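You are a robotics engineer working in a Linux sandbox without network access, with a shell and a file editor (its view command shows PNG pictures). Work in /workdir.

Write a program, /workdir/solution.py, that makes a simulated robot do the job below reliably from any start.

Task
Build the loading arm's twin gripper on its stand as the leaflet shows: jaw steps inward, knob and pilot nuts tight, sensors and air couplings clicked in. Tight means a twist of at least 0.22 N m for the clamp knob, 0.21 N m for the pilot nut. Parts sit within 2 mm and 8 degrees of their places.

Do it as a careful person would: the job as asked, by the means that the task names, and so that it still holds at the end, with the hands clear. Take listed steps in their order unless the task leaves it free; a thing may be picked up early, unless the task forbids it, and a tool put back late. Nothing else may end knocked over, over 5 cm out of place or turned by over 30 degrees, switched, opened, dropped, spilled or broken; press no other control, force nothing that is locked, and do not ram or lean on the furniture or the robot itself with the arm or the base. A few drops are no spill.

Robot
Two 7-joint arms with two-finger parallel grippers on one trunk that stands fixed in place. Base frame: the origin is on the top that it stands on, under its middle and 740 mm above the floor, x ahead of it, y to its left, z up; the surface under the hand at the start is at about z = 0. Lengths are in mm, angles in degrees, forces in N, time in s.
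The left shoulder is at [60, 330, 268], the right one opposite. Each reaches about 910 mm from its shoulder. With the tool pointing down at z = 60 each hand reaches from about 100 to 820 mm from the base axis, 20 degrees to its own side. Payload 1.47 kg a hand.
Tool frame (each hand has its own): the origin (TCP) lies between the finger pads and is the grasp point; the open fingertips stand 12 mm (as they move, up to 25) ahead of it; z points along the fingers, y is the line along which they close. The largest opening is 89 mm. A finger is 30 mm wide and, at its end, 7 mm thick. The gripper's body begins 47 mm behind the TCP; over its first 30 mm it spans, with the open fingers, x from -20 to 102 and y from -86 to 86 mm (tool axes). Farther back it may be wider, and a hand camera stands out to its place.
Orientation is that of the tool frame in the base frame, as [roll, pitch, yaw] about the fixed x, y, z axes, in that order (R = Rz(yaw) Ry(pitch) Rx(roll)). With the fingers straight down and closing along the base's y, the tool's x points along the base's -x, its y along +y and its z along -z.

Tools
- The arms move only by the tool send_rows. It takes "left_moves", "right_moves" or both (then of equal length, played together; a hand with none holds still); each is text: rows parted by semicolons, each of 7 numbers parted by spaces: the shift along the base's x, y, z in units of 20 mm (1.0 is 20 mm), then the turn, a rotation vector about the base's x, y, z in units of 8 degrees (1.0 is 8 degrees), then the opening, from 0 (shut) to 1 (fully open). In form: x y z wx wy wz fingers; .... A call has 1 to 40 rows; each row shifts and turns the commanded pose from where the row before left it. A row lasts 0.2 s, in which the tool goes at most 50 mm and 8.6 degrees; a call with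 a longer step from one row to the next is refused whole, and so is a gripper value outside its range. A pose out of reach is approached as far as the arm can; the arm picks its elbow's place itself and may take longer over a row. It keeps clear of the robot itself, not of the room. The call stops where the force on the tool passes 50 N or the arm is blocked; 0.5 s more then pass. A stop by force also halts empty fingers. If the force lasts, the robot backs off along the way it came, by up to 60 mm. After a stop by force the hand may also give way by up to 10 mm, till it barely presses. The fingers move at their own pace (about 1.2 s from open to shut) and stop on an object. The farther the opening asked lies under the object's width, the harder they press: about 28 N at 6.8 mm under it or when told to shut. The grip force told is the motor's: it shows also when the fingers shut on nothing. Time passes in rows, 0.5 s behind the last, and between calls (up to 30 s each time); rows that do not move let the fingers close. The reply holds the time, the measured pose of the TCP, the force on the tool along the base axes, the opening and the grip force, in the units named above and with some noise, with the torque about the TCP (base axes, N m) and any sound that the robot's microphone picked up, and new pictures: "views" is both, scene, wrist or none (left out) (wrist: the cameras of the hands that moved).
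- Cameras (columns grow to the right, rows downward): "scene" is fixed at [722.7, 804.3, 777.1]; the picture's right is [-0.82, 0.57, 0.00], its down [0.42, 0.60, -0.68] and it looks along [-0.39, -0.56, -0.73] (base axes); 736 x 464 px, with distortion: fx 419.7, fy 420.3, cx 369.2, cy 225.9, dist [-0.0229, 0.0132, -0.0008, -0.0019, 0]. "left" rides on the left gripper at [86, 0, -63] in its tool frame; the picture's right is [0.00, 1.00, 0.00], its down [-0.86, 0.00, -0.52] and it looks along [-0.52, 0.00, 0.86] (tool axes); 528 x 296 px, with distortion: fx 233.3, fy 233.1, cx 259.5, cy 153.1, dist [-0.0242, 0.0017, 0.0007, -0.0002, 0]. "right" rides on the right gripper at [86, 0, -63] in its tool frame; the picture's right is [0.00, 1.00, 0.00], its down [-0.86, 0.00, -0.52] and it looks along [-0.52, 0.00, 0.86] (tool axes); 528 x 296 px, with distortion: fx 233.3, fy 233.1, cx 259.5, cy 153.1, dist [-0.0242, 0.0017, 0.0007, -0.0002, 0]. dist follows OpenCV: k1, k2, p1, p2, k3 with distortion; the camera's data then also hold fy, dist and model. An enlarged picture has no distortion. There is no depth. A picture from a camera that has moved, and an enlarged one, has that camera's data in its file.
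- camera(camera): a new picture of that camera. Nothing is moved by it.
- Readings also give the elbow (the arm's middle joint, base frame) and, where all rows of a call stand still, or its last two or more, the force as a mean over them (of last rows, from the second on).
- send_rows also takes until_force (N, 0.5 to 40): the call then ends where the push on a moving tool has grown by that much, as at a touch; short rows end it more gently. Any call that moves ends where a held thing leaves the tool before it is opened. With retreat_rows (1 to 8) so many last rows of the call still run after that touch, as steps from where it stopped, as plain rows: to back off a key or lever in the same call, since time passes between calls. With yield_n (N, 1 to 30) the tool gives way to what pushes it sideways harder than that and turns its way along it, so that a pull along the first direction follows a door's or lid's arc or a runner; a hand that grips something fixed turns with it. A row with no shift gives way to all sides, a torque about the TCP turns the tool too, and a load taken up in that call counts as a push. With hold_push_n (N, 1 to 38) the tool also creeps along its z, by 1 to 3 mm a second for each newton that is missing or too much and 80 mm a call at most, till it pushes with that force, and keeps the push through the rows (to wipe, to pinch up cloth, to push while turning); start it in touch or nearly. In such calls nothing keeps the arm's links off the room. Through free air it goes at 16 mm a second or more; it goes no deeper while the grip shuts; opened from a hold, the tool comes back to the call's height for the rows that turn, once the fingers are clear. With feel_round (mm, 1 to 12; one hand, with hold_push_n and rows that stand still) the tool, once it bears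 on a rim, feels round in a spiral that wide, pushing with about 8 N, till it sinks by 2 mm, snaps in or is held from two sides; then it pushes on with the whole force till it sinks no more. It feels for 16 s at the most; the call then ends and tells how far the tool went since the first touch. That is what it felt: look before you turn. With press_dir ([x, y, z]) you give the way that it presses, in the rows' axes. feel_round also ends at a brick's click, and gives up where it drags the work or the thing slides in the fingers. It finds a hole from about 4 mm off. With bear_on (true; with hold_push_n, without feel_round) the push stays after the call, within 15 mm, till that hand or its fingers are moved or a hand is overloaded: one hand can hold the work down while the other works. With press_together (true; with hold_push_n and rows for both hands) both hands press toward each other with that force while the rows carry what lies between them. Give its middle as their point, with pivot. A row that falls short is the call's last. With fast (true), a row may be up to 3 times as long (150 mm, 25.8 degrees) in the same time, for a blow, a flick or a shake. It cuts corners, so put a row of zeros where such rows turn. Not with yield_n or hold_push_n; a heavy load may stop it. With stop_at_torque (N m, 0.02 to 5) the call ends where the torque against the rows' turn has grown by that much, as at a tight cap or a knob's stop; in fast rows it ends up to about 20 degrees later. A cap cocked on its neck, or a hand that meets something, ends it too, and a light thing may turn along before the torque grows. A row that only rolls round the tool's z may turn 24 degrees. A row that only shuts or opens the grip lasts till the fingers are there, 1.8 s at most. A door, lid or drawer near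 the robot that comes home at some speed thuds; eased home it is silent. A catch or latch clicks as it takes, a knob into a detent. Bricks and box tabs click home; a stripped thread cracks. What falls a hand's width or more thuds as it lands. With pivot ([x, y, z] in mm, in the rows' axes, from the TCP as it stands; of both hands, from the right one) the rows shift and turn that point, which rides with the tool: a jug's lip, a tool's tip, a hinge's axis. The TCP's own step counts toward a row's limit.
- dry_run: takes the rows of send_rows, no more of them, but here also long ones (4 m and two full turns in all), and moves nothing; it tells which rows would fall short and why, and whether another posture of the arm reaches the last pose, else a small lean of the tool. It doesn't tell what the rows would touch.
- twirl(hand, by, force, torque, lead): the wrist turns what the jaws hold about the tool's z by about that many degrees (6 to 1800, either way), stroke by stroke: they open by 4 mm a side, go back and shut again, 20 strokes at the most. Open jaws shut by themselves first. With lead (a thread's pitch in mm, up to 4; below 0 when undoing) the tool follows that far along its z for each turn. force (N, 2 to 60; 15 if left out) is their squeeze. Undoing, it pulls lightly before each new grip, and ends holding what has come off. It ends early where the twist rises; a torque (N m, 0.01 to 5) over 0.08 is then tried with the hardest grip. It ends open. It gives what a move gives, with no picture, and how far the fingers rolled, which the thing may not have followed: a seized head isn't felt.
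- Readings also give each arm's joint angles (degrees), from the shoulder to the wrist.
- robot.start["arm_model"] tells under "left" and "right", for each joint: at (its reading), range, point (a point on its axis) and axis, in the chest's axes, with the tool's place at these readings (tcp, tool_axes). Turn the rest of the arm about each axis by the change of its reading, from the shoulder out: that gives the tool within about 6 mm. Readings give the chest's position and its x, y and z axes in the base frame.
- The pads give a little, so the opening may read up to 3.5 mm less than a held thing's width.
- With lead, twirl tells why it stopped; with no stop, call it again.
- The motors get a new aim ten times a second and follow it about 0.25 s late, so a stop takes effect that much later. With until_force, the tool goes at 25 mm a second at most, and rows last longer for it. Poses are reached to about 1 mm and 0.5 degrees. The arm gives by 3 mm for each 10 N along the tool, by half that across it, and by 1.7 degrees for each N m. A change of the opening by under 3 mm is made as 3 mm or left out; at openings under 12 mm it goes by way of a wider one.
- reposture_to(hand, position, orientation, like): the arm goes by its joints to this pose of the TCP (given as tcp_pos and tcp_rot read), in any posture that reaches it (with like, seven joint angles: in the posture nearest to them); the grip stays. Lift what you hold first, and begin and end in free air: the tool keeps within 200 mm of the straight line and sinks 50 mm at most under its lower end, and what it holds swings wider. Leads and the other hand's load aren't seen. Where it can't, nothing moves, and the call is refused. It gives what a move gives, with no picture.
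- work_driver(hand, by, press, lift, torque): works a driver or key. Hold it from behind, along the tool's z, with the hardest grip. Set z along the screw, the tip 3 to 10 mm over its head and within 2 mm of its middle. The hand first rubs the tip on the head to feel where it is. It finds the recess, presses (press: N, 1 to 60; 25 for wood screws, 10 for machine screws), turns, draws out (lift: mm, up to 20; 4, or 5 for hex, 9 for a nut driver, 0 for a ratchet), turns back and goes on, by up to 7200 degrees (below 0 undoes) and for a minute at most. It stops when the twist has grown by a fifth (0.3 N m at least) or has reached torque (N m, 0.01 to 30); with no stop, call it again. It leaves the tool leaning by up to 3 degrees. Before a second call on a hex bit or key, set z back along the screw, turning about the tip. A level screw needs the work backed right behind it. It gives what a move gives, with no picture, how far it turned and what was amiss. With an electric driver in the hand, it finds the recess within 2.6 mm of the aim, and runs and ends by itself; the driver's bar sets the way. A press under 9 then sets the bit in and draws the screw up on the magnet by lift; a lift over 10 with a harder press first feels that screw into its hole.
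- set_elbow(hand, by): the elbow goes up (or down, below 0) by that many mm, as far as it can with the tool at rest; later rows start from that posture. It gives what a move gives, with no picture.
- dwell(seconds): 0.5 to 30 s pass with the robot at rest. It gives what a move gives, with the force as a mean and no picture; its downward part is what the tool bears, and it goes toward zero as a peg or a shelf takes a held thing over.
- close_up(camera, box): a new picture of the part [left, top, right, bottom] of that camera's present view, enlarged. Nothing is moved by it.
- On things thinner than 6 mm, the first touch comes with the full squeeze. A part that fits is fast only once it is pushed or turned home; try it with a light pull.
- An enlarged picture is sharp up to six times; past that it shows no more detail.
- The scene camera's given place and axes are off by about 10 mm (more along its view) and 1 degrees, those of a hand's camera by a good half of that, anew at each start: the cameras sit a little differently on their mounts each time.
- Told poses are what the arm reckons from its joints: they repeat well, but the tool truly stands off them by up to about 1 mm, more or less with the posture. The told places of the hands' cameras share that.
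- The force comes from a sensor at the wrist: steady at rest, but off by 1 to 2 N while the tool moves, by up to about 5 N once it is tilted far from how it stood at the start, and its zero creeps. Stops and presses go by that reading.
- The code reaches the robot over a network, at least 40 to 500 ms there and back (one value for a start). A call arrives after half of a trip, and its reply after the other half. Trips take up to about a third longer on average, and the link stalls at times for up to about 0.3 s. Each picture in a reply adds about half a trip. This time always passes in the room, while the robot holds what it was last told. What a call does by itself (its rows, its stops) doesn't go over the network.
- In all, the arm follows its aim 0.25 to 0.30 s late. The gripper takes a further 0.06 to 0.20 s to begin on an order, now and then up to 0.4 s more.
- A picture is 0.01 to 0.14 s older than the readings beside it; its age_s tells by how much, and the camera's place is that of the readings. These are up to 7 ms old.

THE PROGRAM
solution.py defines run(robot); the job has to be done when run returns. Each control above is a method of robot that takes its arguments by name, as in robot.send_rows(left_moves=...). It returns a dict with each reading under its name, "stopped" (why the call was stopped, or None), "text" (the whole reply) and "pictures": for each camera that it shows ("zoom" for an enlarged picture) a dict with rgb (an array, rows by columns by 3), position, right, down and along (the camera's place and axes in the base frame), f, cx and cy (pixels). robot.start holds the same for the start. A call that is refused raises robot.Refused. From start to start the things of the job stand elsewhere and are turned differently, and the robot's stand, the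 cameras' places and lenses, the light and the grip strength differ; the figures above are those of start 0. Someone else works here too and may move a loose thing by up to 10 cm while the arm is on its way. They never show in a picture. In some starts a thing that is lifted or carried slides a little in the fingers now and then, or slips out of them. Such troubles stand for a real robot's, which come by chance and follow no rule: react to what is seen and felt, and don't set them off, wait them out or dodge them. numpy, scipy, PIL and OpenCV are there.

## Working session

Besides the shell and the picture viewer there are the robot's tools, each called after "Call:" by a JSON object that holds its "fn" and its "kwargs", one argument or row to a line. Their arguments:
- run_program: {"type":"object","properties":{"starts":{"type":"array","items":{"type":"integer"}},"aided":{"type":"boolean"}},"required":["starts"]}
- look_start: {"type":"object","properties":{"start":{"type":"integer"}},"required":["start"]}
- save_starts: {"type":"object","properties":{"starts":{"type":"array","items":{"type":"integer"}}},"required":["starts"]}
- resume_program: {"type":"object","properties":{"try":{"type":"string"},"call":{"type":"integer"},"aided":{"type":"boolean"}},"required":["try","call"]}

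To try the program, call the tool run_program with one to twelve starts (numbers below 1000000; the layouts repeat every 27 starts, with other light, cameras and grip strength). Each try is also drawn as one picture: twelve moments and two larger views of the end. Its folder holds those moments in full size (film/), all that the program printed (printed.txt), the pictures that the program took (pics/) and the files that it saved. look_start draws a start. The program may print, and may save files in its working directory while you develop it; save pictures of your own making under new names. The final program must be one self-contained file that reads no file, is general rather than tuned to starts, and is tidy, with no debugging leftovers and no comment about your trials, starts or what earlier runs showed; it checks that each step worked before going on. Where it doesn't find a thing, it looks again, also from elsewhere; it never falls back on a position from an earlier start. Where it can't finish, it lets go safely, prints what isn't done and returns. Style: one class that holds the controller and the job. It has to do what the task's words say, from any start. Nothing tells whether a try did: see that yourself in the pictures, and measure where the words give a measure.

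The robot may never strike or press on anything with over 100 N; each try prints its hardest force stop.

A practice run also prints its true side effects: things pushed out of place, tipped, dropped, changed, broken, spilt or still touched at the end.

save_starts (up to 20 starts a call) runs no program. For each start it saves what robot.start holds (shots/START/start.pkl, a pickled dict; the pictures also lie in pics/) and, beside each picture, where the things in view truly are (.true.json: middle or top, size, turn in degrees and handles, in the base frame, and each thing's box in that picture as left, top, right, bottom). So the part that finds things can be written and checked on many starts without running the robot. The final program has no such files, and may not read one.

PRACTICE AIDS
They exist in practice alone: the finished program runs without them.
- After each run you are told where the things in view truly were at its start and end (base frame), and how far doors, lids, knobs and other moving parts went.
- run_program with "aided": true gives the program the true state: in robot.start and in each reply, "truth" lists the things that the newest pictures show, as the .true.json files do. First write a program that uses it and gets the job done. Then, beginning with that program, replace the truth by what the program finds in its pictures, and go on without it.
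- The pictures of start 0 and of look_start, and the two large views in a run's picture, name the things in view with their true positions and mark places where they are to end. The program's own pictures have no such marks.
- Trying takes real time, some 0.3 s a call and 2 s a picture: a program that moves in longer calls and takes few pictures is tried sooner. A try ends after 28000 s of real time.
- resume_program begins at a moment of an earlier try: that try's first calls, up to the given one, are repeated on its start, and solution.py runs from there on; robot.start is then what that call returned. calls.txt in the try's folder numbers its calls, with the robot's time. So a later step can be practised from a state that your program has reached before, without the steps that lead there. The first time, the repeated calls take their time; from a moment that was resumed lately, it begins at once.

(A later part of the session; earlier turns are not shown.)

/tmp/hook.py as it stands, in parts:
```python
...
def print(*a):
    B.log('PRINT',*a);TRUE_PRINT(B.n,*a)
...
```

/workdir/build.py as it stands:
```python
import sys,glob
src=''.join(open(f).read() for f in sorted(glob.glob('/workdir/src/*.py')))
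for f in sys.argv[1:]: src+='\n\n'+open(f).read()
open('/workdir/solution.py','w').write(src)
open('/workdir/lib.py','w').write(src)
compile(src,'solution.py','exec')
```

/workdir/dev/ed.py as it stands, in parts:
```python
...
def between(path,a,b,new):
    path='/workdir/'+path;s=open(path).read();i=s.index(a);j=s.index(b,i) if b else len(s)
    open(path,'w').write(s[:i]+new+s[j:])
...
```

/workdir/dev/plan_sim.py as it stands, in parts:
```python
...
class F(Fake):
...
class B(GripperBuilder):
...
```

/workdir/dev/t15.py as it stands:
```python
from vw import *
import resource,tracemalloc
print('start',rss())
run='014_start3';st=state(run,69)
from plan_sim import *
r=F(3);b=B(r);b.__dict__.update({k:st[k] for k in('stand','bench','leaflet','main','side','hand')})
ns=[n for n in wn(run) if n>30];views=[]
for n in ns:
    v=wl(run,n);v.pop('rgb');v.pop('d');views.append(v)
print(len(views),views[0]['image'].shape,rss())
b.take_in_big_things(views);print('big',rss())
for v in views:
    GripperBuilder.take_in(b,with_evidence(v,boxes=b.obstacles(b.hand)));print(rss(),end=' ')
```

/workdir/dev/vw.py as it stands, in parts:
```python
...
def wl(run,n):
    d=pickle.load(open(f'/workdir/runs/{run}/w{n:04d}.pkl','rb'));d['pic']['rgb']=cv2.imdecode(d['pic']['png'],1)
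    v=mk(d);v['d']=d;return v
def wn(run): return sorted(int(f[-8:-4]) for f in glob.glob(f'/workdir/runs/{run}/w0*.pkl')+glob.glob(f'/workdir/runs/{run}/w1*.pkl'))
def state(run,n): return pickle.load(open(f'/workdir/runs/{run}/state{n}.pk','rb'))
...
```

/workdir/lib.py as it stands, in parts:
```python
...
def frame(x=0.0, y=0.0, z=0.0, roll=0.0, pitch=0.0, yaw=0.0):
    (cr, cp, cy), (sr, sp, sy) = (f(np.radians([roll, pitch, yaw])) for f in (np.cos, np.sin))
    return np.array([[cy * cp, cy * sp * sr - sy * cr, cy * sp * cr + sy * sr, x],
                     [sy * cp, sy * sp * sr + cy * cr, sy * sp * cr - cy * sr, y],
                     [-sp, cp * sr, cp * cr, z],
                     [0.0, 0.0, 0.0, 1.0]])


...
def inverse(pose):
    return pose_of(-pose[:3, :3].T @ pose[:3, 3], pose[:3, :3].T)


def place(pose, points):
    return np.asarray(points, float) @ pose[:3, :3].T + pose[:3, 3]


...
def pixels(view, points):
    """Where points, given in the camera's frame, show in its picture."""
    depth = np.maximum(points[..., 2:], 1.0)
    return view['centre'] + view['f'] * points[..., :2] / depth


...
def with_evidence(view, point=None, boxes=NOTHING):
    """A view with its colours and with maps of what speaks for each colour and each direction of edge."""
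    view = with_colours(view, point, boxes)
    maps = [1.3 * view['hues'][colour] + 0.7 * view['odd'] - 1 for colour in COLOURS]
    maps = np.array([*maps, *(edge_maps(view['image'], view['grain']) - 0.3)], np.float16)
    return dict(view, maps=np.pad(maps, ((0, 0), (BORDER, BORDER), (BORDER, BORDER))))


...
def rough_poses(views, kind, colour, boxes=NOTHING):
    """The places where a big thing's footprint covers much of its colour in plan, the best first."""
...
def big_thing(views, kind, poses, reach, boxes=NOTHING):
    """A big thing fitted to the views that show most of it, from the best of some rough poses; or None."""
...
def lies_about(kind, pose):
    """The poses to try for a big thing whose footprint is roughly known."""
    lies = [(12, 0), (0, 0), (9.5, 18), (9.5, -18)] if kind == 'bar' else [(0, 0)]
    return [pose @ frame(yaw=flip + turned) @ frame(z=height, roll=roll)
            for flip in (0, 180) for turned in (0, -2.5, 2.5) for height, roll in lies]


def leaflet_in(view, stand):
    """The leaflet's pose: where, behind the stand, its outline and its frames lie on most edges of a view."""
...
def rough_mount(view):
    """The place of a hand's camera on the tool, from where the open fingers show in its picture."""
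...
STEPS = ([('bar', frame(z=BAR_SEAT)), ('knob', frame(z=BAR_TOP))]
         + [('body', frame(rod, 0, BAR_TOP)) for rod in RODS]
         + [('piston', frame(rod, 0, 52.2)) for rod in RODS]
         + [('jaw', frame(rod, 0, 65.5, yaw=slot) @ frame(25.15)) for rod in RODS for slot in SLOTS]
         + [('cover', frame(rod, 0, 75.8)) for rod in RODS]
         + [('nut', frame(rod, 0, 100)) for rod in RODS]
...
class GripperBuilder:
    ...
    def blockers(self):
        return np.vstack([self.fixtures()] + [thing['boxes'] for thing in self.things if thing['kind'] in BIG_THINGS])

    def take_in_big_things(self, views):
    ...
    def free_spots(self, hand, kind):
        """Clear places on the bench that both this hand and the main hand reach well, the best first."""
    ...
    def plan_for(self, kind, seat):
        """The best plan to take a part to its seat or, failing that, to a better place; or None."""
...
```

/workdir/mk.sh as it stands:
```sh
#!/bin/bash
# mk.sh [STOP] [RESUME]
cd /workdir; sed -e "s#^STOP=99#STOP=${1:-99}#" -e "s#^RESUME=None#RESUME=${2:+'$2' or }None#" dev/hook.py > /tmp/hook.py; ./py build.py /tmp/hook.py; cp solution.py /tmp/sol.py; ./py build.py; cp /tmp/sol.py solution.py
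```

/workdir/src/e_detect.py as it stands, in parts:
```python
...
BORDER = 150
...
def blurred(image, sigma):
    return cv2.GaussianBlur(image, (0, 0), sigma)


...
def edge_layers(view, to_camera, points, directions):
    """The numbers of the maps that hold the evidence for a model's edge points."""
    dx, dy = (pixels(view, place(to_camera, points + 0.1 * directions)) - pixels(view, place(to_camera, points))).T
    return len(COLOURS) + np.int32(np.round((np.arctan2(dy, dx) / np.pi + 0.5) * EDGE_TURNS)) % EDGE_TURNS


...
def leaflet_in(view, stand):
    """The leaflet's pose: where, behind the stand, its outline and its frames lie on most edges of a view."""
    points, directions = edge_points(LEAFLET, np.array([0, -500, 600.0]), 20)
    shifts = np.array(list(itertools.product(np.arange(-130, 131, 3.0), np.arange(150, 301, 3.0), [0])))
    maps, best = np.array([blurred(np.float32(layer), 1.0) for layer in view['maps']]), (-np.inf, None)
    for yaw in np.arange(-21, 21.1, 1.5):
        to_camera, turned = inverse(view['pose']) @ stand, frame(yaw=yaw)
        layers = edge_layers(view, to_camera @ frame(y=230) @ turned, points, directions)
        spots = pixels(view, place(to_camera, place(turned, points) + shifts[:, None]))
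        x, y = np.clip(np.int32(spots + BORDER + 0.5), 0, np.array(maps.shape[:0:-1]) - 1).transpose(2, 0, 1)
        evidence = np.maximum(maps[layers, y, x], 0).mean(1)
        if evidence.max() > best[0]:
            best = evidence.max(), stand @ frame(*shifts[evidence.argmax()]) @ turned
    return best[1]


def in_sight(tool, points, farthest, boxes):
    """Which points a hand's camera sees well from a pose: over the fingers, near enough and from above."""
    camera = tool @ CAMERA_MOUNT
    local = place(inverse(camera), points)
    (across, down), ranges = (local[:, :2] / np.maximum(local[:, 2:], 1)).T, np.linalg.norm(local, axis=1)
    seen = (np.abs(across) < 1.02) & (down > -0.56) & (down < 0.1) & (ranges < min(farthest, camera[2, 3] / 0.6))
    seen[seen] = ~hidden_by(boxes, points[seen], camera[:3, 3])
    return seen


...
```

```bash
cd /workdir; ls runs/014_start3 | tr '\n' ' '; free -m; sed -i 's/^ns=\[n for n in wn(run) if n>30\]/ns=[n for n in vw.wn(run) if n>30]/; s/^from vw import \*/from vw import *\nimport vw/; s/v=wl(run,n)/v=vw.wl(run,n)/' dev/t15.py; ./py dev/t15.py
```

```text
calls.txt film film.png log.txt pics printed.txt solution.py state69.pk w0007.pkl w0008.pkl w0012.pkl w0013.pkl w0016.pkl w0017.pkl w0021.pkl w0022.pkl w0025.pkl w0026.pkl w0029.pkl w0033.pkl w0034.pkl w0038.pkl w0039.pkl w0042.pkl w0043.pkl w0047.pkl w0048.pkl w0051.pkl w0052.pkl w0055.pkl w0056.pkl w0060.pkl w0061.pkl w0064.pkl w0065.pkl w0068.pkl w0069.pkl                total        used        free      shared  buff/cache   available
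Mem:            3984         345        3434          13         430        3639
Swap:              0           0           0
start [78, 36]Traceback (most recent call last):
  File "/workdir/dev/t15.py", line 12, in <module>
    print(len(views),views[0]['image'].shape,rss())
                     ~~~~~^^^
IndexError: list index out of range
```

```bash
cd /workdir; sed -n 1,40p dev/plan_sim.py | cut -c1-200; cat py; ./py -c "
import vw;print(vw.wn('014_start3'))"
```

```text
# kinematic run of the whole job with truth in place of vision
from vw import *
from fake import Fake
import lib,sys,time
class F(Fake):
    def send_rows(s,**k):
        r=Fake.send_rows(s,**k);h=s.b.hand
        if s.r[h+'_width']<1: s.r[h+'_width']=s.w
        s.r['stopped']=None;s.r['text']='snap';return dict(s.r)
    def set_elbow(s,hand,by): return s.put(hand)
    def dry_run(s,**k): return dict(text='',stopped=None)
    def twirl(s,hand,**k): s.T[hand]=raised(s.T[hand],-ENTRY[s.kind]+5);s.r[hand+'_width']=s.w+14;return dict(s.put(hand),**{'stopped':'torque asked','fingers rolled':2300})
class B(GripperBuilder):
    def calibrate(s): s.mounts[s.hand]=CAMERA_MOUNT
    def look(s,*a,**k): return dict(tool=s.tool())
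    def search(s,p,*a):
        if len(p)>300 and s.built: raise SystemError
    def find_leaflet(s):
        s.leaflet=s.true_leaflet
    def inspect(s,t): return t
    def see_held(s,v): return 0,0
    def lower(s,t,f): s.go(t);return True
    def see_stand(s,*a): return s.stand
    def seen_height(s,*a): return 0
    def grasp(s,p):
        k=p['thing']['kind'];s.robot.w=grips(k)[p['grip']]['width'];s.robot.kind=k
        lean=180-tilt(p['take']['tool'])
        s.log.append('%s%s%s:%d%s'%(k[:2],'' if p['hand']==s.main else '/S','' if p['goal'] is None else '*',p['cost'],'L%d'%lean if lean>1 else ''))
        GripperBuilder.grasp(s,p)
    def travel(s,g,*a,**k):
        r=GripperBuilder.travel(s,g,*a,**k)
        if not r: s.log.append('!')
        return r
def world(n):
    r=F(n);b=B(r);r.b=b;b.log=[];b.find_stand();T=truth(n);t=T[0][1]
    yaw=min((-135,-45),key=lambda y:abs(y-heading(b.bench[:,0])))
    S=frame(*t['centre'][:2],yaw=yaw)@frame(0,-140)
    if gap(S,b.bench)[0]>30: S=frame(*b.bench[:2,3],yaw=yaw)
    if n in(0,1,4,8): S=pickle.load(open(f'runs/007_start{n}/cal2.pk','rb'))[1]
    Bp=frame(*t['centre'],yaw=t['yaw'],roll={4:-17,8:-20}.get(n,0))@frame(z=-43)
#!/bin/bash
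cd /workdir; PYTHONPATH=$PYTHONPATH:/workdir/dev OMP_NUM_THREADS=1 OPENBLAS_NUM_THREADS=1 exec python3 "$@"
[7, 8, 12, 13, 16, 17, 21, 22, 25, 26, 29, 33, 34, 38, 39, 42, 43, 47, 48, 51, 52, 55, 56, 60, 61, 64, 65, 68, 69]
```

```bash
cd /workdir; sed -i "s/^r=F(3);/run='014_start3';r=F(3);/" dev/t15.py; ./py dev/t15.py
```

```text
start [78, 36]
18 (296, 528, 3) [125, 77]
big [220, 84]
[220, 85] [220, 85] [220, 85] [220, 85] [220, 85] [220, 85] [220, 85] [220, 85] [220, 85] [220, 85] [220, 85] [220, 85] [220, 85] [220, 85] [220, 85] [220, 85] [220, 85] [220, 85] 
```

```bash
cd /workdir; cat > dev/t16.py <<'E'
from vw import *
import vw,tracemalloc,time
from plan_sim import *
run='014_start3';st=state(run,69)
r=F(3);b=B(r);b.__dict__.update({k:st[k] for k in('stand','bench','leaflet','main','side','hand')})
tracemalloc.start()
def pk(name,f):
    tracemalloc.reset_peak();t=time.time();r=f();print(name,[x//2**20 for x in tracemalloc.get_traced_memory()],round(time.time()-t,1));return r
pk('stand',b.find_stand)
b.__dict__.update({k:st[k] for k in('stand','bench','leaflet','main','side','hand')})
v=vw.wl(run,29);pk('leaf',lambda:leaflet_in(with_evidence(v,place(b.bench,[0,260,110])),b.bench))
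v=vw.wl(run,7);pk('mount',lambda:rough_mount(v))
vs=[vw.wl(run,n) for n in(8,13,17,22,26)];pk('bigstand',lambda:big_thing(vs,'stand',lies_about('stand',b.stand),45))
views=[vw.wl(run,n) for n in vw.wn(run) if n>30]
pk('rough',lambda:rough_poses(views,'rack','white',b.blockers()))
pk('big',lambda:b.take_in_big_things(views))
pk('plan',lambda:b.plan_for(*STEPS[0]))
pk('spots',lambda:b.free_spots(b.hand,'jaw'))
E
./py dev/t16.py; grep -h built runs/014_start*/printed.txt
```

```text
stand [0, 57] 0.3
leaf [2, 297] 3.5
mount [2, 16] 0.4
bigstand [15, 106] 1.0
rough [58, 104] 0.8
big [58, 150] 4.9
plan [60, 62] 5.3
spots [60, 64] 0.0
built 0 t 115.0 real 392 MB 442
built 0 t 98.2 real 444 MB 430
built 0 t 100.3 real 455 MB 430
built 0 t 90.5 real 437 MB 428
built 0 t 108.7 real 488 MB 427
built 0 t 96.3 real 426 MB 462
built 0 t 103.3 real 383 MB 429
built 0 t 104.2 real 427 MB 443
built 0 t 102.6 real 407 MB 446
built 0 t 120.5 real 482 MB 427
built 0 t 98.3 real 459 MB 428
built 0 t 109.3 real 400 MB 430
```

```bash
cd /workdir; cat > /tmp/e.py <<'E'
from ed import *
between('src/e_detect.py',"    shifts = np.array(list(itertools.product(np.arange(-130, 131, 3.0)","def in_sight(",'''    shifts = np.arange(-130, 131, 3.0)[:, None] * [1, 0, 0]
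    maps, best = np.array([blurred(np.float32(layer), 1.0) for layer in view['maps']]), (-np.inf, None)
    to_camera = inverse(view['pose']) @ stand
    for yaw, back in itertools.product(np.arange(-21, 21.1, 1.5), range(150, 301, 3)):
        pose = frame(y=back, yaw=yaw)
        layers = edge_layers(view, to_camera @ pose, points, directions)
        spots = pixels(view, place(to_camera, place(pose, points) + shifts[:, None]))
        x, y = np.clip(np.int32(spots + BORDER + 0.5), 0, np.array(maps.shape[:0:-1]) - 1).transpose(2, 0, 1)
        evidence = np.maximum(maps[layers, y, x], 0).mean(1)
        if evidence.max() > best[0]:
            best = evidence.max(), stand @ frame(*shifts[evidence.argmax()]) @ pose
    return best[1]


''')
E
cat dev/ed.py; ./py /tmp/e.py; sed -n '/^def leaflet_in/,/^def in_sight/p' src/e_detect.py; ./py build.py; sed -i "s/^v=vw.wl(run,29);pk('leaf',\(.*\))$/v=vw.wl(run,29);print(gap(pk('leaf',\1),b.leaflet))/" dev/t16.py; ./py dev/t16.py
```

```text
def sub(path,pairs):
    path='/workdir/'+path;s=open(path).read()
    for a,b in pairs:
        assert s.count(a)==1,(s.count(a),a)
        s=s.replace(a,b)
    open(path,'w').write(s)
def between(path,a,b,new):
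    path='/workdir/'+path;s=open(path).read();i=s.index(a);j=s.index(b,i) if b else len(s)
    open(path,'w').write(s[:i]+new+s[j:])
P='src/m_controller.py'
def leaflet_in(view, stand):
    """The leaflet's pose: where, behind the stand, its outline and its frames lie on most edges of a view."""
    points, directions = edge_points(LEAFLET, np.array([0, -500, 600.0]), 20)
    shifts = np.arange(-130, 131, 3.0)[:, None] * [1, 0, 0]
    maps, best = np.array([blurred(np.float32(layer), 1.0) for layer in view['maps']]), (-np.inf, None)
    to_camera = inverse(view['pose']) @ stand
    for yaw, back in itertools.product(np.arange(-21, 21.1, 1.5), range(150, 301, 3)):
        pose = frame(y=back, yaw=yaw)
        layers = edge_layers(view, to_camera @ pose, points, directions)
        spots = pixels(view, place(to_camera, place(pose, points) + shifts[:, None]))
        x, y = np.clip(np.int32(spots + BORDER + 0.5), 0, np.array(maps.shape[:0:-1]) - 1).transpose(2, 0, 1)
        evidence = np.maximum(maps[layers, y, x], 0).mean(1)
        if evidence.max() > best[0]:
            best = evidence.max(), stand @ frame(*shifts[evidence.argmax()]) @ pose
    return best[1]


def in_sight(tool, points, farthest, boxes):
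stand [0, 57] 0.3
leaf [2, 85] 2.6
(np.float64(1.2606342688064514), np.float64(0.2119289355337001))
mount [2, 16] 0.3
bigstand [14, 106] 1.0
rough [58, 104] 0.7
big [58, 150] 4.6
plan [60, 61] 5.1
spots [60, 64] 0.0
```

```bash
cd /workdir; ./mk.sh; cp -r src src_015; tail -3 solution.py; df -h /workdir | tail -1
```

```text
        if len(B.built)<STOP: TRUE_PRINT(traceback.format_exc()[-900:])
    except Exception: TRUE_PRINT(traceback.format_exc()[-900:])
    import resource;TRUE_PRINT('built',len(B.built),'t',B.readings['t'],'real',round(time.time()-T0),'MB',resource.getrusage(resource.RUSAGE_SELF).ru_maxrss//1024)
/dev/vda        252G  2.9G   79G   4% /
```

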